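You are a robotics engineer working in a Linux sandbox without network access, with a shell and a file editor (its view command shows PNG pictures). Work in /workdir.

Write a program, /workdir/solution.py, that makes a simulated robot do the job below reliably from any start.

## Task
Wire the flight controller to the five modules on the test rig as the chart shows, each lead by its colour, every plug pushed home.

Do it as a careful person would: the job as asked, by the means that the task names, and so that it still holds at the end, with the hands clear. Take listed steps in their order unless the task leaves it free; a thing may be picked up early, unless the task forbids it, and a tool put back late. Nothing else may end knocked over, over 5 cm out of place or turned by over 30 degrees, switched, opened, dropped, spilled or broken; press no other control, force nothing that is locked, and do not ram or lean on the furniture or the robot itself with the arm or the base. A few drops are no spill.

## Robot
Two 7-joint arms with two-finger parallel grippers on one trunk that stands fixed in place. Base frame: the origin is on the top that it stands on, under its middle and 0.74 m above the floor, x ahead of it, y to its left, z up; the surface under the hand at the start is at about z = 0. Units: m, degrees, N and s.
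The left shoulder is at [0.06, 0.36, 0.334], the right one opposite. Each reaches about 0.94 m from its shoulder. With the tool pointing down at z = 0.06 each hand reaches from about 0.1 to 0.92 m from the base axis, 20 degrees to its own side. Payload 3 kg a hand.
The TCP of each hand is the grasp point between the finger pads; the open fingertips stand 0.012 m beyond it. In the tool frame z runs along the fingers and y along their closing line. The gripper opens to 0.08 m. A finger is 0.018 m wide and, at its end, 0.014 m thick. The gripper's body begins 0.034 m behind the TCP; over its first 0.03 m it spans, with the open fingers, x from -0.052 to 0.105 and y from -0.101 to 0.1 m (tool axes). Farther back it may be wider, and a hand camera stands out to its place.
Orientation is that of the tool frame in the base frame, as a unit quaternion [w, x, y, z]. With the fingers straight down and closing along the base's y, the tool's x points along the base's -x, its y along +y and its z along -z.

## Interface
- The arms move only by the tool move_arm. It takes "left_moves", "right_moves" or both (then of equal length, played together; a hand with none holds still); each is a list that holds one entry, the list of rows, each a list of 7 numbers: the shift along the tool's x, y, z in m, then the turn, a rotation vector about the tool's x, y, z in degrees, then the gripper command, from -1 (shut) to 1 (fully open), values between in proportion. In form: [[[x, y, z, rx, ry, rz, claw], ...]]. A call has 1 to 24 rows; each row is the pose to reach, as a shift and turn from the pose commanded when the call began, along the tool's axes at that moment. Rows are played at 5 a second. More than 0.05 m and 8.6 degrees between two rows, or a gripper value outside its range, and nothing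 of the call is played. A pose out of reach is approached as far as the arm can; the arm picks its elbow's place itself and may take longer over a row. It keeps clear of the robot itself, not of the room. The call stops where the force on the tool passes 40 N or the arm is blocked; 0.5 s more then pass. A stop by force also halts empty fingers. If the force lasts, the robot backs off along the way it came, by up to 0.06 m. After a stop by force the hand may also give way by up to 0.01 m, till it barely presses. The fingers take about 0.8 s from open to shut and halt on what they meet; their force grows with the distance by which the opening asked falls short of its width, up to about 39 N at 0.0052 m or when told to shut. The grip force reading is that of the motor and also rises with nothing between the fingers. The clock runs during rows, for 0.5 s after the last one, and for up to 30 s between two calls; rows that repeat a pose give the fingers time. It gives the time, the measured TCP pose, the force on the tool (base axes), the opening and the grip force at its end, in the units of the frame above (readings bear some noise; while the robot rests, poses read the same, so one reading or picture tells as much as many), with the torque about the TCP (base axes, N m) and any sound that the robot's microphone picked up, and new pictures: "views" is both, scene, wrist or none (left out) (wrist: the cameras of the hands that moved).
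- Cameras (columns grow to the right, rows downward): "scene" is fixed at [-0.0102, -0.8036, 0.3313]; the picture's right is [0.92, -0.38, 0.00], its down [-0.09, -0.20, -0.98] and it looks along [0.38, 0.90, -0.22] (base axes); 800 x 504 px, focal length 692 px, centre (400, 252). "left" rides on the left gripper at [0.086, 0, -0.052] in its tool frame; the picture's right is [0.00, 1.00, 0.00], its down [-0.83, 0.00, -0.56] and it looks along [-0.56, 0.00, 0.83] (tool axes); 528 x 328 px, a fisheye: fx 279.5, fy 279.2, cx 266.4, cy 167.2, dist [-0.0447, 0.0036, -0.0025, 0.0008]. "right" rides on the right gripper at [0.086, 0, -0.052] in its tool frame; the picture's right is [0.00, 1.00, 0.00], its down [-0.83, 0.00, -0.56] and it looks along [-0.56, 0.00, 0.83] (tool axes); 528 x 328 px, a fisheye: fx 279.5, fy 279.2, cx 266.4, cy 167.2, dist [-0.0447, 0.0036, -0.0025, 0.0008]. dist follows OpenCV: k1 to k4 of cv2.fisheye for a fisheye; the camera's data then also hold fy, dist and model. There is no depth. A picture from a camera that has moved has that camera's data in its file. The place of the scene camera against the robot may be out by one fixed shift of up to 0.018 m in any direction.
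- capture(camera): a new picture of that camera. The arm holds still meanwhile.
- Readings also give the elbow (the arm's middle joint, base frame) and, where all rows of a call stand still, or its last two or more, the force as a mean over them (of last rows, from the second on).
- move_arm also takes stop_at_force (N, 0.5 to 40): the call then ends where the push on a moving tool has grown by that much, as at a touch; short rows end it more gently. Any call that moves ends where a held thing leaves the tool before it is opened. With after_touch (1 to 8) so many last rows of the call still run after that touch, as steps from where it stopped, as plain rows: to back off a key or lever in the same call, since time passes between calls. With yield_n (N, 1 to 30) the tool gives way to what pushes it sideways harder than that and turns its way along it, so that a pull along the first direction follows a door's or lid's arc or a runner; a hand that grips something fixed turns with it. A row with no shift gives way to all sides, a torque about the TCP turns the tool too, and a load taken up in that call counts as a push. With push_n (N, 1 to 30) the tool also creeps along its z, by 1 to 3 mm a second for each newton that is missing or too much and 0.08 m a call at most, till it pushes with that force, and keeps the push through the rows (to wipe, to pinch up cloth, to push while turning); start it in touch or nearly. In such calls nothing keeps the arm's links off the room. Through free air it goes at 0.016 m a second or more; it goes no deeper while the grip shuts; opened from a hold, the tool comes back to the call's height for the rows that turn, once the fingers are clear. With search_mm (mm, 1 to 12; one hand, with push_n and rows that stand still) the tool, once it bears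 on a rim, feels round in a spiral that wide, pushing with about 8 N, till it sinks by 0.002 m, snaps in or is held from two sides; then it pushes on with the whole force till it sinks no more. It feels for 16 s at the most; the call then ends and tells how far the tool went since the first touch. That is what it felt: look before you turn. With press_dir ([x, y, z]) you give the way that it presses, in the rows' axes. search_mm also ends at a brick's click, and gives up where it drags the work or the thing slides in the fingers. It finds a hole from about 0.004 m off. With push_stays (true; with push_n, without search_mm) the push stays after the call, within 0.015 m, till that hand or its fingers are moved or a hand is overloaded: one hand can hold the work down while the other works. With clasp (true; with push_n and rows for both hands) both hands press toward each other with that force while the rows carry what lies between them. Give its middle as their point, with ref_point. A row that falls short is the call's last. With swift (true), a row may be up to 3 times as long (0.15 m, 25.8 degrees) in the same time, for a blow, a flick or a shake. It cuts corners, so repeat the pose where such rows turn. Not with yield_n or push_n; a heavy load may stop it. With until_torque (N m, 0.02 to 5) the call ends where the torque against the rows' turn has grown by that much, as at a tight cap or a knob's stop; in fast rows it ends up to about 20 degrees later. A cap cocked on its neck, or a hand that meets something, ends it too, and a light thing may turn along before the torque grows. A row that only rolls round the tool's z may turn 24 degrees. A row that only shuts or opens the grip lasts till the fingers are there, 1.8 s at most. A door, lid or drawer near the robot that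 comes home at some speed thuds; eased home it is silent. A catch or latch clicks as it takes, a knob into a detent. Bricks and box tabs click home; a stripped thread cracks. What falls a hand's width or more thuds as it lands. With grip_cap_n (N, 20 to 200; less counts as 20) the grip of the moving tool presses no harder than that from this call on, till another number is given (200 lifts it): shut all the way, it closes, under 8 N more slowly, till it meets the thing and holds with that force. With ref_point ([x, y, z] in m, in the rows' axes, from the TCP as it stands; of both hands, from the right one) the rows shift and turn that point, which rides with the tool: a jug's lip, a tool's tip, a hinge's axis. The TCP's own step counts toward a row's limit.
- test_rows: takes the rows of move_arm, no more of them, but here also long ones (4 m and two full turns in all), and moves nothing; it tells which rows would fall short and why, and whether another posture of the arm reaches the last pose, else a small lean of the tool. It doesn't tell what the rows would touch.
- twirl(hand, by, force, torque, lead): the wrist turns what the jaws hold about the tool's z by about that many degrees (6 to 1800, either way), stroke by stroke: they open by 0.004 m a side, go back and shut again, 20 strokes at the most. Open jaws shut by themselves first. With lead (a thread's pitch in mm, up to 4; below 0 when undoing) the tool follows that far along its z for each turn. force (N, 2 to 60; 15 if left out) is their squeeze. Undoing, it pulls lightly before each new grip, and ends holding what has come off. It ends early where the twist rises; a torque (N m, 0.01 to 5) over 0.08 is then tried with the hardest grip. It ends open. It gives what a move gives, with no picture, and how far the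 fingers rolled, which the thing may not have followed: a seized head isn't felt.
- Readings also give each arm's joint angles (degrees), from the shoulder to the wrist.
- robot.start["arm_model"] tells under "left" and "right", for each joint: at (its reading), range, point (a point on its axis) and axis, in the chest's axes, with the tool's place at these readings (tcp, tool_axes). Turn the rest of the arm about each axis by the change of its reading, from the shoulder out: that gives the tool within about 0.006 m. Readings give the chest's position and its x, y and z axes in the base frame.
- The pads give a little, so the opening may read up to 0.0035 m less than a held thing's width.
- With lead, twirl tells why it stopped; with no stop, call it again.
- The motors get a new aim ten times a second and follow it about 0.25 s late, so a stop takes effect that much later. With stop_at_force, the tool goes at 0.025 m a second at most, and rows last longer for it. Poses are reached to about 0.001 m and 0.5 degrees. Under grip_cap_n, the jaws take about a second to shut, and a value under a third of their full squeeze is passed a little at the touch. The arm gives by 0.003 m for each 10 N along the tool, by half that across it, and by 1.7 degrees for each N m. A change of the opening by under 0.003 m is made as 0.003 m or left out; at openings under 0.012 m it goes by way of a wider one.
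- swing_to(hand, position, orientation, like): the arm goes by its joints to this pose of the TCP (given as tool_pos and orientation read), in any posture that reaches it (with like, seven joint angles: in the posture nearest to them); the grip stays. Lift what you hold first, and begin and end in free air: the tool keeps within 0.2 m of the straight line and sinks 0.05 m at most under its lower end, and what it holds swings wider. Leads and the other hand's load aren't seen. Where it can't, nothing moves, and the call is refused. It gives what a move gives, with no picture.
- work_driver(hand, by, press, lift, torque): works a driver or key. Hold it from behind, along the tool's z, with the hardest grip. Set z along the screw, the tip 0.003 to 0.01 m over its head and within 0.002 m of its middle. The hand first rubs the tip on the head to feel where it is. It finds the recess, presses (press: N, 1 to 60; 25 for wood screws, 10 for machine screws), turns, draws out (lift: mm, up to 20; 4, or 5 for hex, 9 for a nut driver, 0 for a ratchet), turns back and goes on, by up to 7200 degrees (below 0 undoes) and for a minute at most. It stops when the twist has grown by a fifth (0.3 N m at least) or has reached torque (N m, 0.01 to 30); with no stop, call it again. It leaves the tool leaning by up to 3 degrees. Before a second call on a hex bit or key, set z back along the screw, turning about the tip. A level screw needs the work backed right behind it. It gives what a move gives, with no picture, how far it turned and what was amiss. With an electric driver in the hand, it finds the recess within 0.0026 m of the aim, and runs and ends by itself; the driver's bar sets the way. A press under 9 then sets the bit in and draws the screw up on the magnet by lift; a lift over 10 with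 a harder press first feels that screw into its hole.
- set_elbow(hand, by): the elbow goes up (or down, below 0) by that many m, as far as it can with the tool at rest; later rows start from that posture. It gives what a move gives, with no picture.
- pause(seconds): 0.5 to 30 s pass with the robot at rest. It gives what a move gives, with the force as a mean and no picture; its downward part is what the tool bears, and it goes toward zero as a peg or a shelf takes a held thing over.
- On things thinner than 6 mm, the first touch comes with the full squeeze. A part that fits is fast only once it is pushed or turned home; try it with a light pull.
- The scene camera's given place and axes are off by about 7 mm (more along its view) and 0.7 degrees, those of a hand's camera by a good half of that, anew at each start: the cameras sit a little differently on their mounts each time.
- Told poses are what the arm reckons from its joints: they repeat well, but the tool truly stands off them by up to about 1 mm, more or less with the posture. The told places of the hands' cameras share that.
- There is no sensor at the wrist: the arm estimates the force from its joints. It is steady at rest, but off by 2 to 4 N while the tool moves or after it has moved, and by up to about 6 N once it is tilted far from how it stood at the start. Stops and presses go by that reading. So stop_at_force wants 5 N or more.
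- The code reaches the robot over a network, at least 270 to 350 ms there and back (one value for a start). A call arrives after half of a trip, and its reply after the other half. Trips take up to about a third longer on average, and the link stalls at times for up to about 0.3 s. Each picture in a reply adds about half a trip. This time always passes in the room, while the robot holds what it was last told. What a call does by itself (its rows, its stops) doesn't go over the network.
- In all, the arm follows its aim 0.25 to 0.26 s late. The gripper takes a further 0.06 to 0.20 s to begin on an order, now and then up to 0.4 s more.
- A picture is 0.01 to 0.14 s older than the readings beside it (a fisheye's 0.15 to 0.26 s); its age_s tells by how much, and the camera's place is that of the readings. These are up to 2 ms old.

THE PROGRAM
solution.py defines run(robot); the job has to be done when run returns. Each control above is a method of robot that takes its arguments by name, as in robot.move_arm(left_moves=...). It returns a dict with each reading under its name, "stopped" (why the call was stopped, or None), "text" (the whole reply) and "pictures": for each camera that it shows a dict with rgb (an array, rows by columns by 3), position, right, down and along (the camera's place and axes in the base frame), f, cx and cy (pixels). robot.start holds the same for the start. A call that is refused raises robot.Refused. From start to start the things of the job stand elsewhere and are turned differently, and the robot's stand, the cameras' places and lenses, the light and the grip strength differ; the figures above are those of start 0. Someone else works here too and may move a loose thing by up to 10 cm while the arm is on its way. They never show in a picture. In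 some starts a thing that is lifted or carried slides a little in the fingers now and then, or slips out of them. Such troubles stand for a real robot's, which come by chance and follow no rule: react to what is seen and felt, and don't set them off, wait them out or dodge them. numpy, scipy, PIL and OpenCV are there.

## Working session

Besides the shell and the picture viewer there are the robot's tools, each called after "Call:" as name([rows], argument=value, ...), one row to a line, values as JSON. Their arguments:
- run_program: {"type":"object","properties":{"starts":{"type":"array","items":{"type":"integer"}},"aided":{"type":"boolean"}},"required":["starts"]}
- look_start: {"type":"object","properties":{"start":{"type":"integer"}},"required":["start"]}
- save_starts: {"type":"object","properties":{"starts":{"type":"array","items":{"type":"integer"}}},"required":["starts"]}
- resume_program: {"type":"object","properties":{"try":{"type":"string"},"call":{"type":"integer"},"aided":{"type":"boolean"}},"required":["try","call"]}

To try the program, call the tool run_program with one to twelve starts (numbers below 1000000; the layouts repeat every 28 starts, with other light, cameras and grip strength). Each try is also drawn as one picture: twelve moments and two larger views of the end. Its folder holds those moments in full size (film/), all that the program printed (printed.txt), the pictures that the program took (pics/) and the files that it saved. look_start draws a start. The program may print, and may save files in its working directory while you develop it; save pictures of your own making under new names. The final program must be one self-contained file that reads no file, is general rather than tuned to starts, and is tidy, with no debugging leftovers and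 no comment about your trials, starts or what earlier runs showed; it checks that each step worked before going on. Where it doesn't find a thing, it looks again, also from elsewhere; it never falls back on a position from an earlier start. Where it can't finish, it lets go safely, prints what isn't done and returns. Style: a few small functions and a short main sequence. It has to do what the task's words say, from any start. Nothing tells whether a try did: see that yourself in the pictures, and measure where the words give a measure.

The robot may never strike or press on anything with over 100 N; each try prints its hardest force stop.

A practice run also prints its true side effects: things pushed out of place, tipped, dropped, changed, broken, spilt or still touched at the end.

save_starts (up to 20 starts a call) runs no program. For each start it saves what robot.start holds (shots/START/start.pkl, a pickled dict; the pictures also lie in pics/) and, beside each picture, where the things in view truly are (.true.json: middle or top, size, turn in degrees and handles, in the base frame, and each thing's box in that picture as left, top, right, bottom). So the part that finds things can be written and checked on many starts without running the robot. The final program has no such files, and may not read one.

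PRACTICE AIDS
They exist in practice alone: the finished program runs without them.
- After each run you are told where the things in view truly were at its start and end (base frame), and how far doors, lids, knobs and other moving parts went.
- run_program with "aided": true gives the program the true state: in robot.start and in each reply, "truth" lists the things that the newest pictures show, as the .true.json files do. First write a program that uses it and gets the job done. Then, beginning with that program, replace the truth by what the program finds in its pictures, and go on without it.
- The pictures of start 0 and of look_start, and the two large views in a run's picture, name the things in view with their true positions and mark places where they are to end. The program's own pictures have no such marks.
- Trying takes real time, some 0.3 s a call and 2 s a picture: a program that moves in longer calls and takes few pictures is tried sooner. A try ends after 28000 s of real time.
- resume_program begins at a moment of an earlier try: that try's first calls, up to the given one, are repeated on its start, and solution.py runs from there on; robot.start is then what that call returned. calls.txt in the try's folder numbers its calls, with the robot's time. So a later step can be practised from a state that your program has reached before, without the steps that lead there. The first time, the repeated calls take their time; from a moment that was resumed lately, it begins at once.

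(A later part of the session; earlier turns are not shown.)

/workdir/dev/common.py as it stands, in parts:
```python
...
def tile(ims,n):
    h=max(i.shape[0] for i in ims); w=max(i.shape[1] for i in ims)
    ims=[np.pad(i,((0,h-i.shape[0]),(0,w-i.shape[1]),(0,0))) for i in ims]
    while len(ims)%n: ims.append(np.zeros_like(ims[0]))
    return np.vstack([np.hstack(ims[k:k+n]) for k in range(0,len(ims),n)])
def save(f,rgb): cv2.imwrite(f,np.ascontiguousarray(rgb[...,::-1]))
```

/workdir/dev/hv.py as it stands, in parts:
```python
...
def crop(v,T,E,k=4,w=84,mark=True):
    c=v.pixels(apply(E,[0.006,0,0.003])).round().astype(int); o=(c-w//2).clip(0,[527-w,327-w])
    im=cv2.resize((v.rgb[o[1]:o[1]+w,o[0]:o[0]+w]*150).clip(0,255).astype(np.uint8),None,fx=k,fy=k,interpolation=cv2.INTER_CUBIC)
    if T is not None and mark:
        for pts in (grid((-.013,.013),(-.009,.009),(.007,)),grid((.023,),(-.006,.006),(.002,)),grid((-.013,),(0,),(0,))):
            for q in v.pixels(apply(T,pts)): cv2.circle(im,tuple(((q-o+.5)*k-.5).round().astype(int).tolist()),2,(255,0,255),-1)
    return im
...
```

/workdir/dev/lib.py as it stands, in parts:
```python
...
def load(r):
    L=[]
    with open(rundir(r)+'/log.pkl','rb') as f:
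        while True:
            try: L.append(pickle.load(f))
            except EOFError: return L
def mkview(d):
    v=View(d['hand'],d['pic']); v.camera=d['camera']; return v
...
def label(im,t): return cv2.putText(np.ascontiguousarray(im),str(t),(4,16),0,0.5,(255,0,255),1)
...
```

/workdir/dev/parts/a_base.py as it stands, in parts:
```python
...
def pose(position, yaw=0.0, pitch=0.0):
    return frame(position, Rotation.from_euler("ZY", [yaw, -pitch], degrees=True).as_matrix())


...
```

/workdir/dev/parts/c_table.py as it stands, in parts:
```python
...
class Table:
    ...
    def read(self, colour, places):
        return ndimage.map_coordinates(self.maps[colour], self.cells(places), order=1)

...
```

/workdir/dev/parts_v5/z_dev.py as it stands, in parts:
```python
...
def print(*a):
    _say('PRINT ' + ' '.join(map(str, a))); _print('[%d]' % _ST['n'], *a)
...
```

```bash
cd /workdir && cat dev/parts/e_plan.py dev/parts/z_dev.py; cat dev/tl.py; cat dev/x_go.py dev/mkx.py
```

```text
# ---------------------------------------------------------------- what to do next

# A plug goes into its socket or, without one, onto the spot.
Step = namedtuple("Step", "plug grasp socket spot hoist", defaults=[None] * 4)


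def standing_out(views, colour, index):
    """How far the back of a plug in this socket stands from the face, or None without a plug."""
    view = min(views, key=lambda view: abs(view.camera[1, 3] - SOCKETS[index].y))
    xs = np.arange(-0.008, -0.05, -0.0005)
    top = grid(xs, (-0.006, -0.005, 0.005, 0.006), (HALF_HEIGHT,)) + socket_place(index)
    fill = view.sample(view.mask(colour), top).reshape(len(xs), -1).mean(1)
    if fill[(xs < -0.012) & (xs > -0.022)].mean() < 0.6:
        return None
    return -xs[np.argmax((fill < 0.5) & (xs < -0.02))]


def survey(arms, wiring, elsewhere):
    """Looks down; gives the table's map and how far the plugs seen in their sockets stand out."""
    x, y, z, tilt = ((-0.03, 0, 0.26, -30), (-0.1, 0.04, 0.26, -15),
                     (-0.08, -0.04, 0.3, -28))[elsewhere % 3]
    stations = {hand: {"middle": tool([x, y + 0.12 * side, z], 0, tilt),
                       "end": tool([x, y + 0.35 * side, z], 0, tilt),
                       "beside": tool([0.05, y + 0.48 * side, z], 0, -10)}
                for hand, side in SIDES.items()}
    for hand in sorted(SIDES, key=lambda hand: SIDES[hand] * arms.at(hand)[1, 3]):
        arms.swing(hand, stations[hand]["end"])
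    arms.openings = {hand: 0.08 for hand in SIDES}
    views = []
    for left, right in (("middle", "beside"), ("beside", "middle"), ("end", "end")):
        views += arms.look({"left": stations["left"][left], "right": stations["right"][right]})
    table = Table(views, (-0.36, -0.62), (0.22, 0.62), 0.0015)
    outs = [standing_out(views, colour, index) for index, colour in enumerate(wiring)]
    note("survey", table=table, views=views, outs=[o and round(o * 1000, 1) for o in outs], wiring=wiring, latched=arms.latched)  # DEV
    return table, {index: out for index, out in enumerate(outs) if out is not None}


def tilts_for(index):
    """The leans of the hand that suit a socket, or laying a plug down; the best first."""
    if index is None:
        return [4, -10, 14, -20, 25]
    return [tilt for tilt in (12, 0, 22, 25) if tilt >= SOCKETS[index].tilt + 3]


def at_socket(index, tilt=None):
    """The hand's pose when it has pushed a plug into this socket."""
    tilt = tilts_for(index)[0] if tilt is None else tilt
    return tool(socket_place(index) + [-0.017, 0, 0.008], 0, tilt)


def target(step):
    """The hand's pose at the end of the step."""
    if step.socket is not None:
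        return at_socket(step.socket, step.grasp.tilt)
    turn = 100 * np.sign(step.grasp.turn) if abs(step.grasp.turn) > 90 else 0
    return grasp_pose(step.spot, step.grasp._replace(turn=turn))


def route(step):
    """The poses that the hand passes in the step."""
    start, goal = grasp_pose(step.plug, step.grasp), target(step)
    return [above(start), start, *carry_path(start, goal, step.hoist), goal]


class Planner:
    """So that no loose plug gets shut in under a lead that is plugged in, the leads are first
    laid beside the rig, the topmost first, and then fetched and wired one by one."""

    def __init__(self, arms, table, wiring, seated):
        self.arms, self.table, self.seated = arms, table, seated
        self.ends = {c: [i for i, colour in enumerate(wiring) if colour == c] for c in LEADS}
        self.empty = {c: [i for i in self.ends[c] if i not in seated] for c in LEADS}
        self.unwired = [c for c in LEADS if self.empty[c]]
        self.loose = {c: plugs[:len(self.empty[c])] for c in self.unwired
                      if (plugs := list(filter(self.is_loose, table.plugs(c))))}
        self.in_front = [c for c, plugs in self.loose.items() if len(self.empty[c]) == 2
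                         and not any(plug.x > 0.04 for plug in plugs)]
        self.spots = cache(self.spots)

    def is_loose(self, plug):
        """Whether what looks like a plug is neither in a socket nor part of an arm's foot."""
        return (all(np.hypot(plug.x + 0.01, plug.y - SOCKETS[index].y) > 0.02
                    for index in self.seated.intersection(self.ends[plug.colour]))
                and all(np.hypot(*(plug[1:3] - self.arms.foot(hand))) > 0.11 for hand in SIDES))

    def other_end(self, plug):
        others = [(p.x, p.y) for p in self.loose[plug.colour] if p != plug]
        others += [(-0.034, SOCKETS[i].y) for i in self.ends[plug.colour] if i in self.seated]
        return others[0] if others else (min(plug.x - 0.05, -0.15), plug.y)

    def next_lead(self, failures):
        """A half wired lead, else one to be laid aside, else the next from the middle out."""
        def rank(colour):
            outer = max(abs(SOCKETS[index].y) for index in self.ends[colour])
            burden = sum(min(max(self.table.lies_on(other, colour)
                                 - self.table.lies_on(colour, other), 0), 8)
                         for other in self.loose if other != colour) / 8
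            if len(self.empty[colour]) == 1:
                return burden
            if colour in self.in_front:
                far_out = any(abs(plug.y) > RIG_END for plug in self.loose[colour])
                return 10 + burden - outer - 0.3 * far_out
            return 20 + burden + outer

        return min(self.loose, key=lambda colour: rank(colour) + 15 * (len(failures[colour]) // 6))

    def own_socket(self, plug):
        """The socket that leaves the lead untwisted: its cord keeps the curl that it lay in."""
        def curl(end):
            x, y = np.subtract(self.other_end(end), end[1:3])
            return np.sin(np.arctan2(y, x) - np.radians(end.heading))

        right = sum(curl(end) if end == plug else -curl(end) for end in self.loose[plug.colour]) > 0
        return self.ends[plug.colour][int(right)]

    def spots(self, colour, index, y, anchor, swerve=0.0):
        """Places near y for a plug on its way to a socket, each with the trouble of fetching it.
        The lead's other end is at anchor; by swerve its cord turns the plug away from there."""
        rows = grid(np.arange(-0.23, -0.09, 0.015), y + np.arange(-0.12, 0.13, 0.02))
        ways = rows[:, :2] - anchor
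        rows[:, 2] = swerve * np.degrees(np.arctan2(ways[:, 1], ways[:, 0]))
        spans = np.linalg.norm(ways, axis=1)
        costs = (3 * self.table.nearness(other_than(colour), rows[:, :2]) + 2 * abs(rows[:, 1] - y)
                 + 20 * abs(spans - spans.clip(0.21 if swerve else 0.08, 0.27))
                 + 2 * ramp(rows[:, 0] + self.arms.rig[0, 3], 0.3, 0.18) ** 2)
        spots = []
        for cost, row in zip(costs, rows):
            fetches = [[tool([*row[:2], CARRY_Z], row[2], tilt), at_socket(index, tilt)]
                       for tilt in tilts_for(index)[:2]]
            strain = min(self.arms.strain(hand, poses) for hand, poses in product(SIDES, fetches))
            spots.append((cost + strain, Plug(colour, *row)))
        return sorted(spots)

    def free_spot(self, plug, y):
        return self.spots(plug.colour, self.empty[plug.colour][0], y, self.other_end(plug))[0]

    def landing(self, colour, hand, first):
        """The trouble of plugging one end in with this hand, and the best place for the other."""
        second, = set(self.ends[colour]) - {first}
        spots = self.spots(colour, second, SOCKETS[second].y, (-0.055, SOCKETS[first].y), 0.5)
        return min((cost + self.arms.strain(hand, laying_out((x, y), at_socket(first))), (x, y))
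                   for cost, (_, x, y, *_) in spots[:40])

    def hoisting(self, plug, hand, landing):
        """The trouble and the way of lifting a lead so that its other plug is dragged little."""
        ideal = laid([*self.other_end(plug), plug.heading], grid((0.085,), (0,)))[0, 0]
        top = self.arms.within(hand, (min(ideal[0], 0), ideal[1]), 0)
        return 10 * np.linalg.norm(top - ideal), Hoist(tuple(top), landing)

    def parking(self, plug, hand):
        """The trouble and the step of laying a lead beside the rig, on this hand's side."""
        places = grid((0.13,), SIDES[hand] * np.arange(0.44, 0.565, 0.01))[:, :2]
        costs = (6 * self.table.nearness(other_than(plug.colour), places)
                 + 8 * (abs(places[:, 1]) - 0.44))
        x, y = places[costs.argmin()]
        first = self.own_socket(plug)
        later = self.landing(plug.colour, hand, first)[0] + min(
            self.arms.strain(hand, [off_rig(goal, CARRY_Z), goal])
            for goal in (at_socket(first, tilt) for tilt in tilts_for(first)))
        drag, hoist = self.hoisting(plug, hand, (x - 0.3, y - 0.03 * SIDES[hand]))
        step = Step(plug, spot=Plug(plug.colour, x, y, 0), hoist=hoist)
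        return costs.min() + min(later, 8) + drag, step

    def first_end(self, plug, hand, first):
        """The trouble and the step of plugging one end in, the other landing before its socket."""
        cost, landing = self.landing(plug.colour, hand, first)
        drag, hoist = self.hoisting(plug, hand, landing)
        twisted = first != self.own_socket(plug)
        return cost + drag + 10 * twisted, Step(plug, socket=first, hoist=hoist)

    def aims(self, plug, hand):
        """What this hand might do with the plug, each with its trouble."""
        empty = self.empty[plug.colour]
        if len(empty) == 1:
            cost, spot = self.free_spot(plug, SOCKETS[empty[0]].y)
            return [(0, Step(plug, socket=empty[0])), (cost + 3, Step(plug, spot=spot))]
        cost, step = self.parking(plug, hand)
        if plug.colour in self.in_front and len(self.in_front) > 1:
            return [(cost, step)]
        aims = [self.first_end(plug, hand, first) for first in empty]
        return aims + [(cost + 4, step)] * (plug.colour in self.in_front)

    def grasps(self, aim, hand):
        """The grips that keep the hand clear of the rig, each with its trouble."""
        plug = aim.plug
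        awkward = (3 * covered(self.table, plug) + 2 * crowding(self.table, plug).sum()
                   + abs(plug.heading) / 90)
        turns = list(dict.fromkeys(-np.clip(plug.heading, -turn, turn) for turn in (0, 12, 25)))
        if aim.spot and not aim.hoist and abs(plug.heading) > 90:
            turns.append(-180 * np.sign(plug.heading))
        for (count, tilt), turn in product(enumerate(tilts_for(aim.socket)), turns):
            grasp = Grasp(hand, tilt, turn)
            if clear_of_rig(grasp_pose(plug, grasp), self.seated):
                yield awkward + 0.15 * count + min(abs(turn), 40) / 30, grasp

    def steps(self, colour, failed):
        """The ways to go on with a lead, the best first; those like one that failed come later."""
        found = []
        for plug, hand in product(self.loose[colour], SIDES):
            for cost, aim in self.aims(plug, hand):
                for trouble, grasp in self.grasps(aim, hand):
                    step = aim._replace(grasp=grasp)
                    strain = self.arms.strain(hand, route(step))
                    repeats = sum(alike(step, other) for other in failed if other)
                    if strain < 12:
                        found.append((cost + trouble + strain + repeats, step))
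        found.sort(key=lambda option: option[0])
        note("options", best=[(round(c, 1), s) for c, s in found[:1]], loose=[p for v in self.loose.values() for p in v])  # DEV
        return [step for _, step in found]


def alike(step, other):
    """From 0 for steps with different plugs to 2 for the same step."""
    same_plug = np.hypot(step.plug.x - other.plug.x, step.plug.y - other.plug.y) < 0.02
    return same_plug * (0.5 + 0.5 * (step.grasp.hand == other.grasp.hand)
                        + 0.5 * (step.grasp == other.grasp) + 0.5 * (step.socket == other.socket))


# ---------------------------------------------------------------- the job

def bring(arms, planner, step, plug, table, tries):
    """Picks the plug up and plugs it in or lays it down."""
    hand = step.grasp.hand
    try:
        if step.socket is not None:
            plug = look_from_behind(arms, plug, step.grasp)
        held = pick(arms, plug, step.grasp, table, planner.seated, tries)
        if step.socket is None:
            return lay_down(arms, hand, target(step), step.hoist)
        goal = holding(held, socket_place(step.socket) - [0.017, 0, 0])
        carry(arms, hand, carry_path(arms.at(hand), goal, step.hoist))
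        try:
            plug_in(arms, hand, plug.colour, step.socket, held)
        except Setback:
            if holds_plug(arms, hand):
                _, spot = planner.free_spot(step.plug, SOCKETS[step.socket].y)
                lay_down(arms, hand, grasp_pose(spot, step.grasp._replace(turn=0)))
            raise
        planner.seated.add(step.socket)
    finally:
        let_go(arms, hand)


def pull_clear(arms, planner, plug):
    """Tows a plug that cannot be gripped where it lies to a free spot, by the cord."""
    _, spot = planner.free_spot(plug, plug.y)
    near = grasp_pose(plug, Grasp(None, 0, 0), along=-0.04)
    for hand in sorted(SIDES, key=lambda hand: arms.strain(hand, [near])):
        seen, table = look_closely(arms, hand, plug)
        for start, out, end in cord_holds(table, seen, planner.seated, spot)[:10]:
            if arms.reaches(hand, [above(start), start, *carry_path(out, end), end]):
                try:
                    return tow(arms, hand, start, out, end)
                finally:
                    let_go(arms, hand)
    raise Setback(f"the {plug.colour} lead offers no hold")


def advance(arms, planner, colour, failed):
    """Takes the best step with a lead that the arm can do, else tows the lead by its cord.
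    failed collects the steps tried since the lead last got on."""
    steps = planner.steps(colour, failed) if len(failed) % 3 < 2 else []
    failed.append(steps[0] if steps else None)
    for (hand, plug), group in groupby(steps[:10], lambda step: (step.grasp.hand, step.plug)):
        seen, table = look_closely(arms, hand, plug)
        for step in group:
            if arms.reaches(hand, route(step._replace(plug=seen))):
                failed[-1] = step
                note("step", step=step)  # DEV
                bring(arms, planner, step, seen, table, len(failed))
                if step.socket is not None or step.hoist:
                    failed.clear()
                return
    plugs = planner.loose[colour]
    pull_clear(arms, planner, plugs[len(failed) % len(plugs)])


def press_home(arms, colour, index, out):
    """Grips a plug that may have come loose in its socket and pushes it again."""
    plug = Plug(colour, HALF_LENGTH - out, SOCKETS[index].y, 0, z=SOCKET_Z)
    goal = grasp_pose(plug, Grasp(None, tilts_for(index)[0], 0))
    hand = min(SIDES, key=lambda hand: arms.strain(hand, [goal]))
    arms.take_turn(hand, -0.06, plug.y)
    arms.openings[hand] = 0.027
    try:
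        if (arms.move({hand: moved(goal, [-0.03, 0, 0.06])})
                and arms.move({hand: moved(goal, [-0.005, 0, 0.025])}, stop_at_force=12)
                and arms.move({hand: goal}, stop_at_force=12)):
            arms.grip(hand, 0)
            if holds_plug(arms, hand):
                press(arms, hand, np.linalg.inv(goal) @ plug_frame(plug), 0.0025)
            arms.grip(hand, 0.027)
    finally:
        let_go(arms, hand)


def wire(arms, wiring, seated):
    """Works plug by plug, each time from a new look; seated keeps the sockets that are done."""
    pressed, failures, misses = set(), {colour: [] for colour in LEADS}, 0
    for rounds_left in range(40, -1, -1):
        table, outs = survey(arms, wiring, misses + sum(map(len, failures.values())))
        seated.update(outs)
        if arms.latched < len(seated):
            seated.intersection_update(outs)
        doubtful = seated - pressed if arms.latched < len(seated) else set()
        if not rounds_left or misses > 3 or (len(seated) == len(SOCKETS) and not doubtful):
            return
        planner = Planner(arms, table, wiring, seated)
        try:
            if planner.loose and (len(planner.loose) == len(planner.unwired) or misses > 1):
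                misses, colour = 0, planner.next_lead(failures)
                advance(arms, planner, colour, failures[colour])
            elif doubtful and not planner.unwired:
                index = max(doubtful, key=outs.get)
                pressed.add(index)
                press_home(arms, wiring[index], index, outs[index])
            else:
                misses += 1
        except (Setback, arms.robot.Refused) as setback:
            print(f"Trying again: {setback}.")


def run(robot):
    arms, seated = Arms(robot), set()
    try:
        find_rig(arms)
        wire(arms, read_chart(arms), seated)
    except (Setback, robot.Refused) as setback:
        print(f"Giving up: {setback}.")
    for hand in SIDES:
        arms.step_aside(hand)
    empty = [socket.name for index, socket in enumerate(SOCKETS) if index not in seated]
    if empty:
        print(f"Not plugged in: {', '.join(empty)}.")
    elif arms.latched < len(SOCKETS):
        print("All plugs are in their sockets, but one was not heard to snap home.")
    else:
        print("All five leads are plugged in.")


# DEVHOOKS
import pickle as _pk, os as _os
_LOG = []; _TXT = []; _ST = dict(n=0, arms=None)
_COL = dict(red=(255, 0, 0), yellow=(255, 255, 0), green=(0, 255, 0), blue=(60, 60, 255), white=(255, 255, 255), black=(0, 0, 0))
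_print = print
def print(*a):
    _say('PRINT ' + ' '.join(map(str, a))); _print('[%d]' % _ST['n'], *a)
def _say(s):
    with open('notes.txt', 'a') as f: f.write('%3d %s\n' % (_ST['n'], s))
def _f(v):
    if isinstance(v, Plug): return '%s(%.0f,%.0f,%.0f s%.2f)' % (v.colour[0], v.x * 1e3, v.y * 1e3, v.heading, v.score)
    if isinstance(v, Step): return '%s %s %s%s' % (_f(v.plug), _f(v.grasp), v.socket if v.spot is None else '>%.0f,%.0f' % (v.spot.x * 1e3, v.spot.y * 1e3), ' ^%.0f,%.0f' % tuple(np.array(v.hoist[1]) * 1e3) if v.hoist else '')
    if isinstance(v, Grasp): return '%s/%d/%d' % (v.hand, v.tilt, v.turn)
    if isinstance(v, np.ndarray): return '[' + ' '.join('%.3g' % (round(x, 4)) for x in v.ravel()) + ']'
    if isinstance(v, (float, np.floating)): return '%.3g' % v
    if isinstance(v, (list, tuple)): return '(' + ' '.join(map(_f, v)) + ')'
    if isinstance(v, dict): return ' '.join('%s:%s' % (k, _f(x)) for k, x in v.items())
    return str(v)
def _plain(v):
    if isinstance(v, View): return dict(hand=v.hand, camera=v.camera, pic=v.lens)
    if isinstance(v, (list, tuple)): return [_plain(x) for x in v]
    if isinstance(v, dict): return {k: _plain(x) for k, x in v.items()}
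    return v
def note(tag, **k):
    arms = k.pop('arms', None); k.pop('table', None); A = _ST['arms']
    if 'hand' in k: k['at'] = A.at(k['hand'])
    if tag in ('gripped', 'survey', 'sight', 'carried'): k['J'] = ' | '.join(' '.join('%d' % a for a in A.reading[h + '_joint angles']) for h in ([k['hand']] if 'hand' in k else SIDES))
    if tag == 'survey': k['t'] = int(A.reading['clock'])
    with open('log.pkl', 'ab') as f: _pk.dump(dict(_plain(k), tag=tag, n=_ST['n'], truth=_ST.get('truth'), rig=A.rig), f)
    _say(tag + ' ' + _f({a: b for a, b in k.items() if a not in ('views', 'expected', 'rig', 'mounts', 'wiring', 'seen', 'at', 'hand')}))
class _Proxy:
    def __init__(s, r): s._r = r; s.start = r.start; s.Refused = r.Refused; _ST['aided'] = 'truth' in r.start
    def __getattr__(s, name):
        def call(**k):
            d = getattr(s._r, name)(**k); _ST['n'] += 1
            if d.get('truth'): _ST['truth'] = d['truth']
            extra = [l[:150] for l in d['text'].split('\n') if l.startswith('heard') and 'snap' not in l or ('reach' in l or 'short' in l) and 'every row' not in l]
            if name != 'set_elbow' and (d.get('stopped') or extra): _say('   ! %s %s %s' % (name, d.get('stopped') or '', extra))
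            return d
        return call
_run, _init, _move = run, Arms.__init__, Arms.move
def _init2(s, r): _init(s, r); _ST['arms'] = s
def _move2(s, goals, *a, **k):
    ok = _move(s, goals, *a, **k)
    if not ok: _say('   ! move missed ' + _f({h: (g[:3, 3], row_between(s.at(h), g), s.force(h)) for h, g in goals.items()}))
    return ok
Arms.__init__, Arms.move = _init2, _move2
def run(robot):
    _run(_Proxy(robot))
    _print('clock', _ST['arms'].reading['clock'], 'calls', _ST['n'])
import sys,re,glob
# usage: tl.py RUN [from to] : one line per cycle
d=glob.glob('/workdir/runs/'+sys.argv[1]+('*' if '_' not in sys.argv[1] else ''))[0]
a,b=(int(sys.argv[2]),int(sys.argv[3])) if len(sys.argv)>3 else (0,9999)
line='';nt=0;pu=[]
def flush():
    global line,nt,pu
    if line: print(line+(' tests-%d'%nt if nt else ''))
    line='';nt=0
for l in open(d+'/notes.txt'):
    n=int(l.split()[0]); t=l.split(None,1)[1].strip()
    if not a<=n<=b: continue
    t=re.sub(r' s[\d.]+\)',')',t)
    if t.startswith('survey'):
        flush(); o=re.search(r'outs:\((.*?)\)',t).group(1).split(); line='%d %s L%s'%(n,''.join('.' if x=='None' else '#' for x in o),re.search(r'latched:(\S+)',t).group(1))
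    elif t.startswith('options'):
        m=re.search(r'best:\(\((\S+) ',t); line+=' $'+(m.group(1) if m else 'none')
    elif t.startswith('step'): line+=' '+t[10:].replace('left','L').replace('right','R')
    elif t.startswith('behind'):
        m=re.search(r'back:\[(\S+) (\S+)\]',t); line+=' b?' if not m else ' b%s'%m.group(2) if abs(float(m.group(2)))>1 else ''
    elif t.startswith('refused'): line+=' REFUSED'
    elif t.startswith('pick'): line+=(' crowd'+re.search(r'crowd:(.*)',t).group(1) if '[0 0]' not in t else '')+(' e'+re.search(r'entry:(\S+)',t).group(1) if not re.search(r'entry:-?0 ',t) else '')
    elif t.startswith(('gripped','pinched')):
        w=float(re.search(r'width:(\S+)',t).group(1))*1e3
        if abs(w-17.1)>.5: line+=' %s%.1f'%(t[0],w)
    elif t.startswith('held'):
        m=re.search(r'back:\[(\S+) (\S+)\] pitch:(\S+)',t); 
        if max(abs(float(m.group(1))),abs(float(m.group(2))))>2.2 or abs(float(m.group(3)))>5: line+=' held(%s,%s,%s)'%m.groups()
    elif t.startswith('sight') and 'None' in t: line+=' nohole'
    elif t.startswith('feel'): line+=' feel'+re.search(r'depth:(\S+)',t).group(1)
    elif t.startswith('push'):
        pu.append(t)
        if 'snap:True' in t: line+=' SNAP%d/%s'%(len(pu),re.search(r'force:\[(\S+)',t).group(1)); pu=[]
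    elif t.startswith('! test_rows'): nt+=1
    elif t.startswith('! move missed'):
        m=re.search(r'missed (\w)\w+:\(\[(.*?)\] \[(.*?)\] \[(.*?)\]',t); g,w,f=([float(x) for x in m.group(i).split()] for i in (2,3,4))
        line+=' [%d>%d,%d,%d short%d F%d,%d,%d]'%(n,*[x*1e3 for x in g],1e3*sum(x*x for x in w[:3])**.5,*f)
    elif t.startswith('! move_arm'):
        if 'limit at' in t: line+=' !!'+re.search(r'limit at (\d+)',t).group(1)+'N'
        elif 'changed by' in t: line+=' !f'
        elif 'out of reach' in t: line+=' !reach('+(re.search(r': ([^:;]*); short',t) or re.search('(.)',t)).group(1)[-18:]+')'
        elif 'heard' not in t: line+=' !'+t[11:70]
        if 'heard' in t: line+=' '+re.search(r"heard[^']*",t).group(0)
    elif t.startswith('swing'): line+=' SWING'
    elif t.startswith('PRINT'): line+=' => '+t[6:].replace('Trying again: ','')[:34]
flush()
ROUNDS = 6
def run(robot):
    arms = resumed(robot); _ST['arms'] = arms
    seated = set()
    global survey
    old = survey; count = [0]
    def survey(*a):
        count[0] += 1
        if count[0] > ROUNDS: raise Setback('end')
        r = old(*a)
        if count[0] == 1: arms.latched = len(r[1])
        return r
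    try: wire(arms, WIRING, seated)
    except Setback: pass
    print(seated, arms.latched)
    for hand in SIDES: arms.step_aside(hand)
# usage: mkx.py RUN exp.py : builds solution with an experiment that knows that run's calibration
exec(open('/workdir/dev/lib.py').read())
import subprocess
l=[l for l in load(sys.argv[1]) if l['tag']=='calibrated'][-1]
head='''
def resumed(robot):
    arms = Arms(_Proxy(robot)); arms.rig = np.array(%r); arms.mounts = {k: np.array(v) for k, v in %r.items()}
    return arms
WIRING = 'blue green yellow blue red green white yellow white red'.split()
def plug_truth(arms, colour, camera='scene'):
    d = arms.robot.capture(camera=camera); T = d.get('truth'); T = T['things'] if isinstance(T, dict) else T
    out = []
    for t in T or []:
        if t['name'] == colour + ' plug':
            p = apply(np.linalg.inv(arms.rig), t['centre']) * 1000
            out.append('(%%d,%%d,%%d yaw%%s tilt%%s z%%s)' %% (*p, t.get('yaw'), t.get('tilt'), t.get('foot_top_z')))
    return ' '.join(out)
'''%(l['rig'].tolist(),{k:v.tolist() for k,v in l['mounts'].items()})
open('/tmp/x.py','w').write(head+open(sys.argv[2]).read())
subprocess.run(['python3','/workdir/dev/build.py','/tmp/x.py'])
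```

```bash
cd /workdir && cat dev/hv.py dev/lib.py; grep -v ' push ' runs/026_start124/notes.txt | cut -c1-220 | head -90
```

```text
exec(open('/workdir/dev/lib.py').read())
# usage: hv.py RUN:from:to[:count] ... : held plugs with the fitted outline
def crop(v,T,E,k=4,w=84,mark=True):
    c=v.pixels(apply(E,[0.006,0,0.003])).round().astype(int); o=(c-w//2).clip(0,[527-w,327-w])
    im=cv2.resize((v.rgb[o[1]:o[1]+w,o[0]:o[0]+w]*150).clip(0,255).astype(np.uint8),None,fx=k,fy=k,interpolation=cv2.INTER_CUBIC)
    if T is not None and mark:
        for pts in (grid((-.013,.013),(-.009,.009),(.007,)),grid((.023,),(-.006,.006),(.002,)),grid((-.013,),(0,),(0,))):
            for q in v.pixels(apply(T,pts)): cv2.circle(im,tuple(((q-o+.5)*k-.5).round().astype(int).tolist()),2,(255,0,255),-1)
    return im
if __name__=='__main__':
    ims=[]
    for a in sys.argv[1:]:
        r,lo,hi,*n=a.split(':'); L=[l for l in load(r) if l['tag']=='held' and int(lo)<=l['n']<=int(hi)][:int(n[0]) if n else 99]
        for l in L:
            v=mkview(l['views'][0]); NOTES.clear(); T=fit_held(v,l['colour'],l['expected'])
            ims.append(label(crop(v,T,l['expected']),'%s:%d p%.0f z%.1f'%(r[9:],l['n'],l['pitch'],l['back'][1])))
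    C.save('/workdir/pics/a.png',C.tile(ims,5))
import sys,glob,pickle,time; sys.path.insert(0,'/workdir/dev')
import common as C
for f in sorted(glob.glob('/workdir/dev/parts/[a-e]_*.py')): exec(compile(open(f).read(),f,'exec'))
NOTES=[]
def note(tag,**k): NOTES.append((tag,k))
np.set_printoptions(suppress=True,linewidth=200,precision=2)
def rundir(r): return glob.glob(f'/workdir/runs/{r}*')[0] if '_' not in r else '/workdir/runs/'+r
def load(r):
    L=[]
    with open(rundir(r)+'/log.pkl','rb') as f:
        while True:
            try: L.append(pickle.load(f))
            except EOFError: return L
def mkview(d):
    v=View(d['hand'],d['pic']); v.camera=d['camera']; return v
COL=dict(red=(255,0,0),yellow=(255,255,0),green=(0,255,0),blue=(60,60,255),white=(255,255,255),black=(0,0,0))
def outline(im,T,plugs):
    for p in plugs:
        q=(laid(p[1:4],np.array([[.013,.009],[.023,0],[.013,-.009],[-.013,-.009],[-.013,.009]]))[0]-T.low)/T.cell
        cv2.polylines(im,[q[:,::-1].round().astype(np.int32)],True,(255,0,255),1)
    return im[::-1,::-1].copy()
def draw(T,plugs=()):
    im=np.full((*T.maps['red'].shape,3),110.)
    for c,m in T.maps.items(): im=im*(1-m[...,None])+m[...,None]*np.array(COL[c])
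    return outline(im.astype(np.uint8).copy(),T,plugs)
def photo(views,low,high,cell,z=0.007):
    x,y=np.meshgrid(*(np.arange(a,b,cell) for a,b in zip(low,high)),indexing='ij'); P=np.stack([x,y,x*0+z],-1)
    near=np.argmin([abs(y-v.camera[1,3]) for v in views],0)
    return np.stack([np.choose(near,[v.sample(np.ascontiguousarray(v.rgb[...,c]),P) for v in views]) for c in range(3)],-1).__mul__(125).clip(0,255).astype(np.uint8)
def label(im,t): return cv2.putText(np.ascontiguousarray(im),str(t),(4,16),0,0.5,(255,0,255),1)
def heldpic(v,T,k=4,mark=True):
    c=v.pixels(T[:3,3]).round().astype(int); o=c-45; o=o.clip(0,[437,237])
    im=cv2.resize((v.rgb[o[1]:o[1]+90,o[0]:o[0]+90]*140).clip(0,255).astype(np.uint8),None,fx=k,fy=k,interpolation=cv2.INTER_CUBIC)
    if mark:
        for pts,_ in EDGES:
            for q in v.pixels(apply(T,pts)): cv2.circle(im,tuple(((q-o+.5)*k-.5).round().astype(int).tolist()),1,(255,0,255),-1)
    return im[::-1,::-1].copy()
  5 survey outs:(29 27 28 27 27 27.5 27 28.5 26.5 None) latched:0 J:11 -5 -4 133 3 81 6 | -8 -5 3 133 -2 81 -4 t:1908
  5 options best:((2.5 r(-113,-68,-50 s1.33) right/0/0 9)) loose:(r(-113,-68,-50 s1.33))
  8 close plugs:(r(-112,-68,-49 s1.37)) plug:r(-113,-68,-50 s1.33)
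  9 step step:r(-113,-68,-50 s1.33) right/0/0 9
 11 behind back:[-0.45 14.8] colour:red
 13 PRINT Trying again: the red plug lies too near the rig.
 19 survey outs:(30.5 30 32 30 31 31.5 29 32 28 None) latched:9 J:-19 -31 22 156 12 68 -6 | -17 -30 17 156 8 68 -7 t:1942
 19 options best:((3.9 r(-110,-69,-55 s1.23) left/25/0 9)) loose:(r(-110,-69,-55 s1.23))
 22 close plugs:(r(-110,-69,-50 s1.37)) plug:r(-110,-69,-55 s1.23)
 23 step step:r(-110,-69,-55 s1.23) left/25/0 9
 25 behind back:[-2.25 2.1] colour:red
 25 pick grasp:left/25/0 gap:0.005 entry:0 crowd:[0 0.38]
 29 gripped width:0.0172 plug:r(-110,-69,-50 s1.37) grasp:left/25/0 J:65 35 -9 133 -19 -8 27
 31 carried J:84 59 -25 73 -2 41 73
 32 held back:[0.45 8.55] pitch:25 edge:0.0968 colour:red
 32 sight hole:None J:83 65 -24 70 -2 39 74
 33 held back:[-0.45 0.6] pitch:-29 edge:0.0107 colour:red
 33 sight hole:None J:67 68 -8 53 9 58 58
 34 held back:[-0 0.45] pitch:-5.8 edge:0.0106 colour:red
 34 sight hole:None J:67 68 -8 53 9 58 58
 36 feel touched:False depth:9.51
 40 carried J:91 34 -19 116 -29 28 101
 42    ! move_arm stopped in row 8 (left hand): the force on the tool changed by as much as was asked; the commanded pose now lies on the row's line, as far along as the tool got []
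 42    ! move missed left:([-0.193 -0.165 0.0162] [0.002 0.0002 0.0033 0.345 -0.0418 0.0035] [0.301 1.6 2.4])
 45    ! move_arm  ['left hand out of reach, approached as far as the arm can: row 1 (row 1: the arm would meet the other arm; short by 0.005 m and 0.0 degrees)']
 46    ! move_arm  ['left hand out of reach, approached as far as the arm can: row 1 (row 1: the arm would meet the other arm; short by 0.006 m and 0.0 degrees)']
 46 PRINT Trying again: the plug has slid back in the fingers.
 47    ! move_arm  ['left hand out of reach, approached as far as the arm can: row 1 (row 1: the arm would meet the other arm; short by 0.038 m and 4.0 degrees)']
 47    ! move missed left:([-0.141 -0.129 0.33] [-0.154 0.0364 -0.21 0.338 24.8 0.0785] [0.201 0.7 0])
 52 survey outs:(29 28.5 30 29 29 28 27.5 30.5 26.5 None) latched:9 J:28 -17 -14 139 3 84 15 | -21 -18 10 140 -2 84 -11 t:2033
 55 close plugs:(r(-165,-125,-42 s1.26)) plug:r(-168,-123,-41 s1.26)
 61 pinched width:0.0026 start:[-0.188 -0.104 0.0127] end:[-0.233 -0.0032 0.016]
 62 carried J:63 31 4 130 -7 18 31
 64 carried J:70 14 -2 146 2 19 65
 76 survey outs:(27 27 28 27.5 27.5 28 26.5 28.5 26.5 None) latched:9 J:12 -5 -5 133 3 81 6 | -10 -5 5 133 -2 81 -4 t:2089
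 76 options best:((2.7 r(-212,-28,-59 s1.03) left/25/0 9)) loose:(r(-212,-28,-59 s1.03))
 79 close plugs:(r(-205,-31,-62 s1.23)) plug:r(-212,-28,-59 s1.03)
 80 step step:r(-212,-28,-59 s1.03) left/25/0 9
 82 behind back:None colour:red
 82 pick grasp:left/25/0 gap:0.0015 entry:0 crowd:[0 0]
 86 gripped width:0.018 plug:r(-205,-31,-62 s1.23) grasp:left/25/0 J:73 33 -7 149 -2 -27 8
 88 carried J:96 68 -44 72 23 44 62
 89 sight hole:None J:94 72 -42 68 23 41 63
 90 sight hole:None J:94 72 -42 68 23 42 64
 91 sight hole:None J:94 73 -42 68 23 42 63
109 sight hole:None J:94 73 -43 68 25 42 63
110 sight hole:None J:94 73 -43 68 25 42 63
111 sight hole:None J:94 73 -43 68 25 42 63
113 feel touched:False depth:8.66
117    ! move_arm  ['left hand out of reach, approached as far as the arm can: row 5 (row 5: the arm would meet the other arm; short by 0.035 m and 0.0 degrees)']
117    ! move missed left:([-0.193 -0.165 0.075] [0.0228 0.0236 -0.0107 0.17 -0.178 0.277] [0.7 0.2 0.4])
121    ! move_arm  ['left hand out of reach, approached as far as the arm can: row 1 (row 1: the arm would meet the other arm; short by 0.004 m and 0.0 degrees)']
122    ! move_arm  ['left hand out of reach, approached as far as the arm can: row 1 (row 1: the arm would meet the other arm; short by 0.005 m and 0.0 degrees)']
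122 PRINT Trying again: the hand did not get to where the lead goes.
123    ! move_arm  ['left hand out of reach, approached as far as the arm can: row 1 (row 1: the arm would meet the other arm; short by 0.037 m and 4.0 degrees)']
123    ! move missed left:([-0.121 -0.164 0.33] [-0.151 0.0239 -0.211 -0.0082 25.1 0.425] [-0.3 0.1 -0.3])
128 survey outs:(30.5 30.5 32 30 30.5 31 28 32 27.5 None) latched:9 J:-19 -31 22 156 12 68 -7 | -17 -30 17 156 8 68 -7 t:2212
128 options best:((3 r(-165,-185,10 s1.27) left/12/0 9)) loose:(r(-165,-185,10 s1.27))
131 close plugs:(r(-164,-184,0 s1.31)) plug:r(-165,-185,10 s1.27)
132 step step:r(-165,-185,10 s1.27) left/12/0 9
134 behind back:[0.45 14.8] colour:red
134 pick grasp:left/12/0 gap:0.0015 entry:0 crowd:[0 0]
138 gripped width:0.0172 plug:r(-164,-184,0 s1.31) grasp:left/12/0 J:53 48 11 94 15 50 50
140 carried J:69 58 -6 67 -6 49 70
141 held back:[0.45 -1.95] pitch:-0.6 edge:0.105 colour:red
141 sight hole:[0 0.0293 0.0689] J:68 63 -6 63 -6 48 70
143    ! move_arm stopped in row 21 (left hand): the force on the tool changed by as much as was asked; the commanded pose now lies on the row's line, as far along as the tool got []
143 feel touched:True depth:2.14
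145 held back:[-0.3 0.75] pitch:-0.4 edge:0.115 colour:red
145 sight hole:[0 -0.0568 -0.124] J:68 63 -6 63 -7 47 70
154    ! move_arm stopped in row 3 (left hand): the force on the tool passed its limit at 40 N (the readings are from after the stop); the commanded pose is now the measured one []
157 held back:[0.15 0.15] pitch:-0.4 edge:0.096 colour:red
157 sight hole:[0 0.0248 0.124] J:68 64 -6 63 -7 47 70
159    ! move_arm stopped in row 20 (left hand): the force on the tool changed by as much as was asked; the commanded pose now lies on the row's line, as far along as the tool got []
159 feel touched:True depth:-0.0616
161 held back:[-0.15 0] pitch:0.2 edge:0.094 colour:red
161 sight hole:[0 0.0112 -0.0506] J:69 64 -7 63 -7 47 71
170 held back:[-0.15 -0.45] pitch:6.4e-13 edge:0.0966 colour:red
170 sight hole:[0 -0.16 -0.159] J:68 64 -6 63 -7 47 70
172    ! move_arm stopped in row 19 (left hand): the force on the tool changed by as much as was asked; the commanded pose now lies on the row's line, as far along as the tool got []
172 feel touched:True depth:0.14
174 held back:[0.15 0.3] pitch:0.2 edge:0.104 colour:red
174 sight hole:[0 0.0169 0.0984] J:68 63 -6 64 -7 47 71
183    ! move_arm stopped in row 3 (left hand): the force on the tool passed its limit at 41 N (the readings are from after the stop); the commanded pose is now the measured one []
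186 held back:[0.3 0] pitch:-0.2 edge:0.103 colour:red
186 sight hole:[0 0.0219 0.0423] J:68 64 -6 62 -7 48 70
188    ! move_arm stopped in row 20 (left hand): the force on the tool changed by as much as was asked; the commanded pose now lies on the row's line, as far along as the tool got []
188 feel touched:True depth:-0.199
190 held back:[-0.15 0.45] pitch:0.2 edge:0.113 colour:red
190 sight hole:[0 0.142 0.292] J:68 63 -6 63 -7 47 71
```

```bash
cd /workdir && cat > dev/bv.py <<'E'
exec(open('/workdir/dev/hv.py').read().split("if __name__")[0])
# usage: bv.py RUN:from:to ... : hover pictures and sight pictures
ims=[]
for a in sys.argv[1:]:
    r,lo,hi,*n=a.split(':'); L=[l for l in load(r) if l['tag'] in (('behind','held') if not n else n) and int(lo)<=l['n']<=int(hi)]
    for l in L:
        v=mkview(l['views'][0]); E=l['expected']
        T=None if l['back'] is None else E@pose([0,l['back'][0]/1e3,l['back'][1]/1e3])
        ims.append(label(crop(v,T,E,k=3,w=90),'%s:%d %s'%(l['tag'][0],l['n'],None if l['back'] is None else l['back'].round(1))))
C.save('/workdir/pics/a.png',C.tile(ims,5))
E
python3 dev/bv.py 026_start124:0:146; sed -n '/^146 /,$p' runs/026_start124/notes.txt | head -3; grep ' push ' runs/026_start124/notes.txt | cut -c1-120
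```

```text
 94 push depth:2.42 force:[0.4 0.3 -0.3] snap:False
 95 push depth:5.02 force:[-1 0.401 -0.3] snap:False
 96 push depth:4.99 force:[-4.8 0.603 -0.9] snap:False
 97 push depth:5.12 force:[-9.7 1.31 -0.6] snap:False
 98 push depth:5.27 force:[-14.9 3.81 0.6] snap:False
 99 push depth:5.43 force:[-20.4 5.21 1.4] snap:False
100 push depth:6.73 force:[-23.4 6.92 3.6] snap:False
101 push depth:8.81 force:[-23.1 6.62 4.6] snap:False
102 push depth:11.1 force:[-23.2 5.52 5.7] snap:False
103 push depth:13.4 force:[-23.3 5.02 7] snap:False
104 push depth:16.8 force:[-20.9 1.91 6] snap:False
105 push depth:18 force:[-24 3.12 6.1] snap:False
106 push depth:18.6 force:[-28.9 5.52 7] snap:False
148 push depth:1.16 force:[-3.7 1.2 0.4] snap:False
149 push depth:1.56 force:[-7.9 2.91 1.2] snap:False
150 push depth:1.84 force:[-12.7 5.91 2.2] snap:False
151 push depth:2.48 force:[-17.2 8.61 3.9] snap:False
152 push depth:2.76 force:[-22.2 11.5 5.1] snap:False
153 push depth:2.74 force:[-27.8 14.1 6.2] snap:False
154 push depth:1.88 force:[-2.2 2.6 0.3] snap:False
164 push depth:0.818 force:[-5 2.7 0.6] snap:False
165 push depth:0.918 force:[-10.5 6.01 2] snap:False
166 push depth:0.88 force:[-15.6 8.81 3.3] snap:False
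167 push depth:0.86 force:[-20.5 11.3 4.4] snap:False
177 push depth:0.82 force:[-5.9 1.4 3.1] snap:False
178 push depth:1.7 force:[-9.8 3.81 4] snap:False
179 push depth:2.08 force:[-13.5 6.31 4.9] snap:False
180 push depth:2.16 force:[-18.5 9.11 6] snap:False
181 push depth:2.54 force:[-23.7 12 7.4] snap:False
182 push depth:2.6 force:[-28.9 15 8.8] snap:False
183 push depth:1.96 force:[-1.8 1.8 1] snap:False
193 push depth:1.09 force:[-5 0.803 -0.8] snap:False
194 push depth:1.97 force:[-7.3 0.805 -0.8] snap:False
195 push depth:2.45 force:[-12.6 3.91 0] snap:False
196 push depth:2.73 force:[-17.3 6.91 1] snap:False
197 push depth:4.61 force:[-20.5 9.31 2.3] snap:False
198 push depth:4.59 force:[-26.3 12.7 4.1] snap:False
199 push depth:5.07 force:[-30.7 14.2 4.7] snap:False
200 push depth:9.09 force:[-29 14.9 5.3] snap:True
```

View /workdir/pics/a.png

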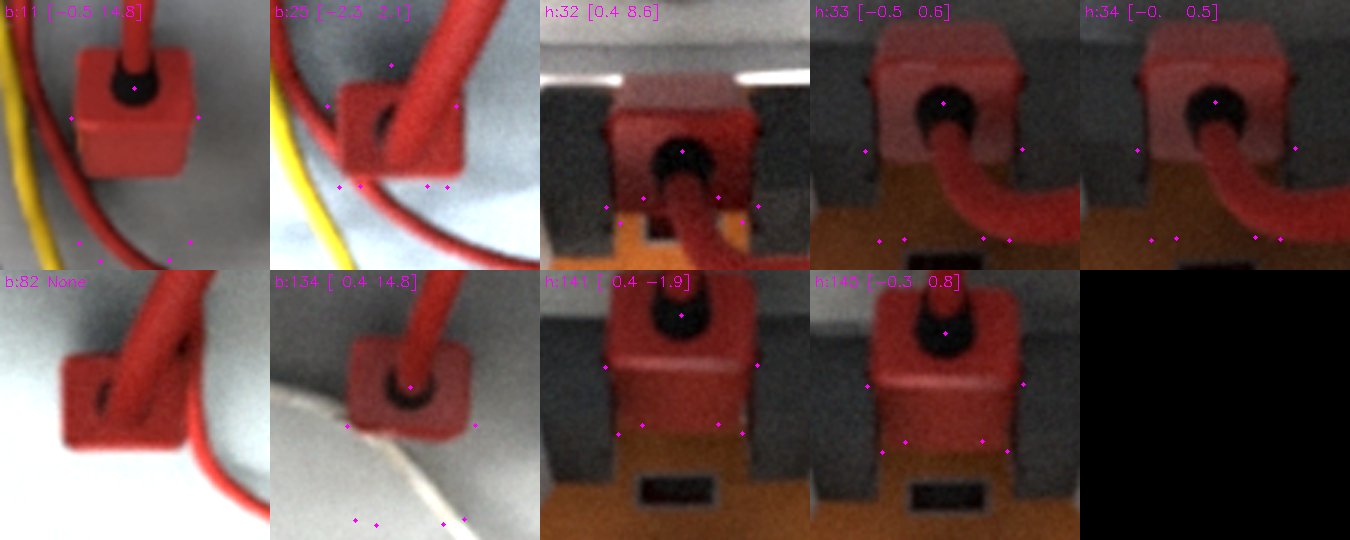

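```bash
cd /workdir && cat > dev/pu.py <<'E'
import sys,re,glob,collections
import numpy as np
rows=[]
for r in sys.argv[1:]:
  for d in sorted(glob.glob('/workdir/runs/%s_*'%r)):
    cur=None;pu=[]
    def flush():
        global pu
        if pu: rows.append((d[-8:],cur,pu))
        pu=[]
    for l in open(d+'/notes.txt'):
        t=l.split(None,1)[1].strip()
        if t.startswith('step'):
            flush(); m=re.search(r'(left|right)/(-?\d+)/-?\d+ (\S+)',t); cur=m.groups()
        elif t.startswith('push'):
            m=re.search(r'depth:(\S+) force:\[(.*?)\] snap:(\w+)',t); pu.append((float(m.group(1)),*map(float,m.group(2).split()),m.group(3)=='True'))
        elif t.startswith(('sight','survey')): flush()
    flush()
by=collections.defaultdict(list)
for d,cur,pu in rows:
    a=np.array(pu); i=a[:,1].argmin(); ok=a[-1,4]>0
    by[(cur[0],cur[2])].append('%s%d,%d,%d@%.0f'%('' if ok else '*',-a[i,1],a[i,2],a[i,3],a[i,0]))
for k in sorted(by): print(k,len(by[k]),' '.join(by[k][:14]), '| fails', sum(x[0]=='*' for x in by[k]))
E
python3 dev/pu.py 021 025; grep ' push ' runs/025_start124/notes.txt | cut -c1-80 | head -30
```

```text
('left', '3') 22 17,4,2@9 10,0,6@11 11,3,5@12 14,0,1@6 13,1,2@6 18,3,2@11 25,5,8@8 12,0,4@10 17,4,1@7 13,0,-1@10 12,2,4@4 10,0,2@13 21,3,2@7 16,2,1@10 | fails 0
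('left', '5') 23 19,5,4@4 18,3,0@5 21,4,5@5 15,7,3@8 18,1,3@10 20,6,8@6 15,3,3@6 23,4,5@7 22,6,0@6 16,2,5@9 17,3,0@12 10,1,0@5 15,4,2@6 17,3,4@6 | fails 1
('left', '6') 11 21,9,4@5 14,4,2@6 16,3,4@7 24,8,5@5 *39,7,9@8 *18,2,2@-0 *18,3,2@0 *19,3,3@-0 *22,7,4@-0 *24,6,3@0 19,6,0@4 | fails 6
('left', '7') 27 17,5,0@6 11,1,0@6 11,1,0@6 11,5,3@7 22,4,7@5 13,1,2@11 18,9,1@7 13,4,4@5 19,9,5@4 16,2,5@7 16,5,1@7 14,1,-1@7 17,4,0@9 17,5,2@5 | fails 4
('left', '8') 23 30,18,8@7 17,7,4@6 21,7,6@6 23,11,3@5 18,9,3@8 27,8,5@8 21,9,3@8 12,2,2@11 14,6,2@10 13,3,2@12 15,6,1@9 13,3,-1@7 19,8,2@4 12,1,-1@8 | fails 0
('left', '9') 54 10,4,-1@4 27,15,4@6 15,5,1@6 18,5,4@8 *18,8,3@1 24,11,1@4 16,6,2@3 *18,8,2@2 18,8,2@4 20,6,1@7 *18,9,2@2 23,10,4@4 11,2,0@7 *32,16,6@3 | fails 37
('right', '0') 26 12,-3,2@6 23,-8,3@6 *22,-7,4@2 24,-7,2@5 16,-6,4@7 13,-5,2@6 *19,-8,4@1 17,-9,3@6 17,-4,2@10 22,-8,4@6 14,-3,2@5 26,-10,5@6 11,-3,-1@6 16,-6,1@6 | fails 2
('right', '1') 24 17,-2,4@7 21,-6,3@6 17,-7,6@4 19,-7,5@5 16,-7,3@9 21,-7,6@6 11,-5,5@6 16,-5,2@7 15,-5,2@9 14,-5,0@5 24,-6,5@7 14,-4,0@8 17,-5,3@7 20,-4,4@6 | fails 0
('right', '2') 24 22,-3,5@6 17,-4,4@6 18,-1,4@5 13,-1,2@6 17,-5,2@11 14,-1,2@6 18,-4,2@6 20,-6,4@5 20,0,0@7 24,-7,4@6 12,-3,4@11 13,-3,4@5 17,-4,3@4 27,-9,3@5 | fails 0
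('right', '3') 2 14,-1,0@11 14,-2,0@5 | fails 0
('right', '4') 25 16,-4,3@10 17,-1,4@5 18,-2,2@6 17,-2,5@5 13,-4,2@6 14,-3,2@7 15,-3,2@5 13,0,0@6 13,-2,5@9 10,-2,4@9 25,-7,3@5 11,-1,1@5 17,-4,5@9 15,-3,3@11 | fails 1
('right', '5') 2 19,-3,4@5 14,0,-1@6 | fails 0
('right', '6') 19 19,-1,-1@12 20,-2,4@4 17,0,4@5 15,-2,-1@9 12,0,-1@7 26,0,7@2 19,0,2@6 17,0,0@4 14,-2,1@6 17,-1,7@5 12,0,-3@12 16,-4,2@7 15,-4,2@7 14,-1,2@6 | fails 0
('right', '7') 1 12,-3,0@6 | fails 0
('right', '9') 19 13,-3,3@3 18,0,4@4 16,0,5@4 17,-2,8@3 *20,0,5@-0 *19,-1,4@-0 *20,1,3@-0 *21,-1,6@0 *22,0,4@-0 *21,0,4@0 *34,0,10@3 *20,0,4@0 *21,-1,5@0 *19,0,5@1 | fails 13
178 push depth:2.68 force:[-1.4 -0.499 -1.1] snap:False
179 push depth:3.54 force:[-4.7 0.103 -1.3] snap:False
180 push depth:4.24 force:[-8 0.805 -0.8] snap:False
181 push depth:4.52 force:[-13.1 2.81 0.7] snap:False
182 push depth:6.22 force:[-14.9 3.81 0.6] snap:False
183 push depth:7 force:[-19.5 6.41 1.8] snap:False
184 push depth:6.99 force:[-24.4 7.32 2.8] snap:False
185 push depth:11.3 force:[-22.6 7.31 1.8] snap:True
213 push depth:2.56 force:[-3.2 -0.898 1.3] snap:False
214 push depth:3.76 force:[-5.5 -1.2 1.4] snap:False
215 push depth:4.29 force:[-11.2 -3.59 3.4] snap:False
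216 push depth:5.69 force:[-12.8 -3.59 4.3] snap:False
217 push depth:6.77 force:[-17.9 -4.49 6.2] snap:False
218 push depth:10.8 force:[-13.1 -3.39 5.1] snap:True
252 push depth:2.32 force:[-1.3 -0.0991 1] snap:False
253 push depth:4.11 force:[-4.4 -0.697 0.9] snap:False
254 push depth:4.5 force:[-8.5 -1.49 1.6] snap:False
255 push depth:5.79 force:[-12.7 -3.39 2.9] snap:False
256 push depth:7.08 force:[-18 -5.09 4.6] snap:False
257 push depth:10.9 force:[-13.5 -3.29 2.9] snap:True
286 push depth:2.09 force:[-3 0.502 0.1] snap:False
287 push depth:3.08 force:[-5.9 0.604 0.5] snap:False
288 push depth:3.96 force:[-12 2.41 1.6] snap:False
289 push depth:4.94 force:[-15 3.51 2.2] snap:False
290 push depth:5.94 force:[-18.5 3.21 2.3] snap:False
291 push depth:10.3 force:[-13.7 2.41 1.6] snap:True
326 push depth:1.88 force:[-3.8 0.502 0.7] snap:False
327 push depth:3.38 force:[-8.2 -0.0946 1] snap:False
328 push depth:4.06 force:[-10.9 0.307 1.2] snap:False
329 push depth:5.26 force:[-16.4 -1.19 4.3] snap:False
```

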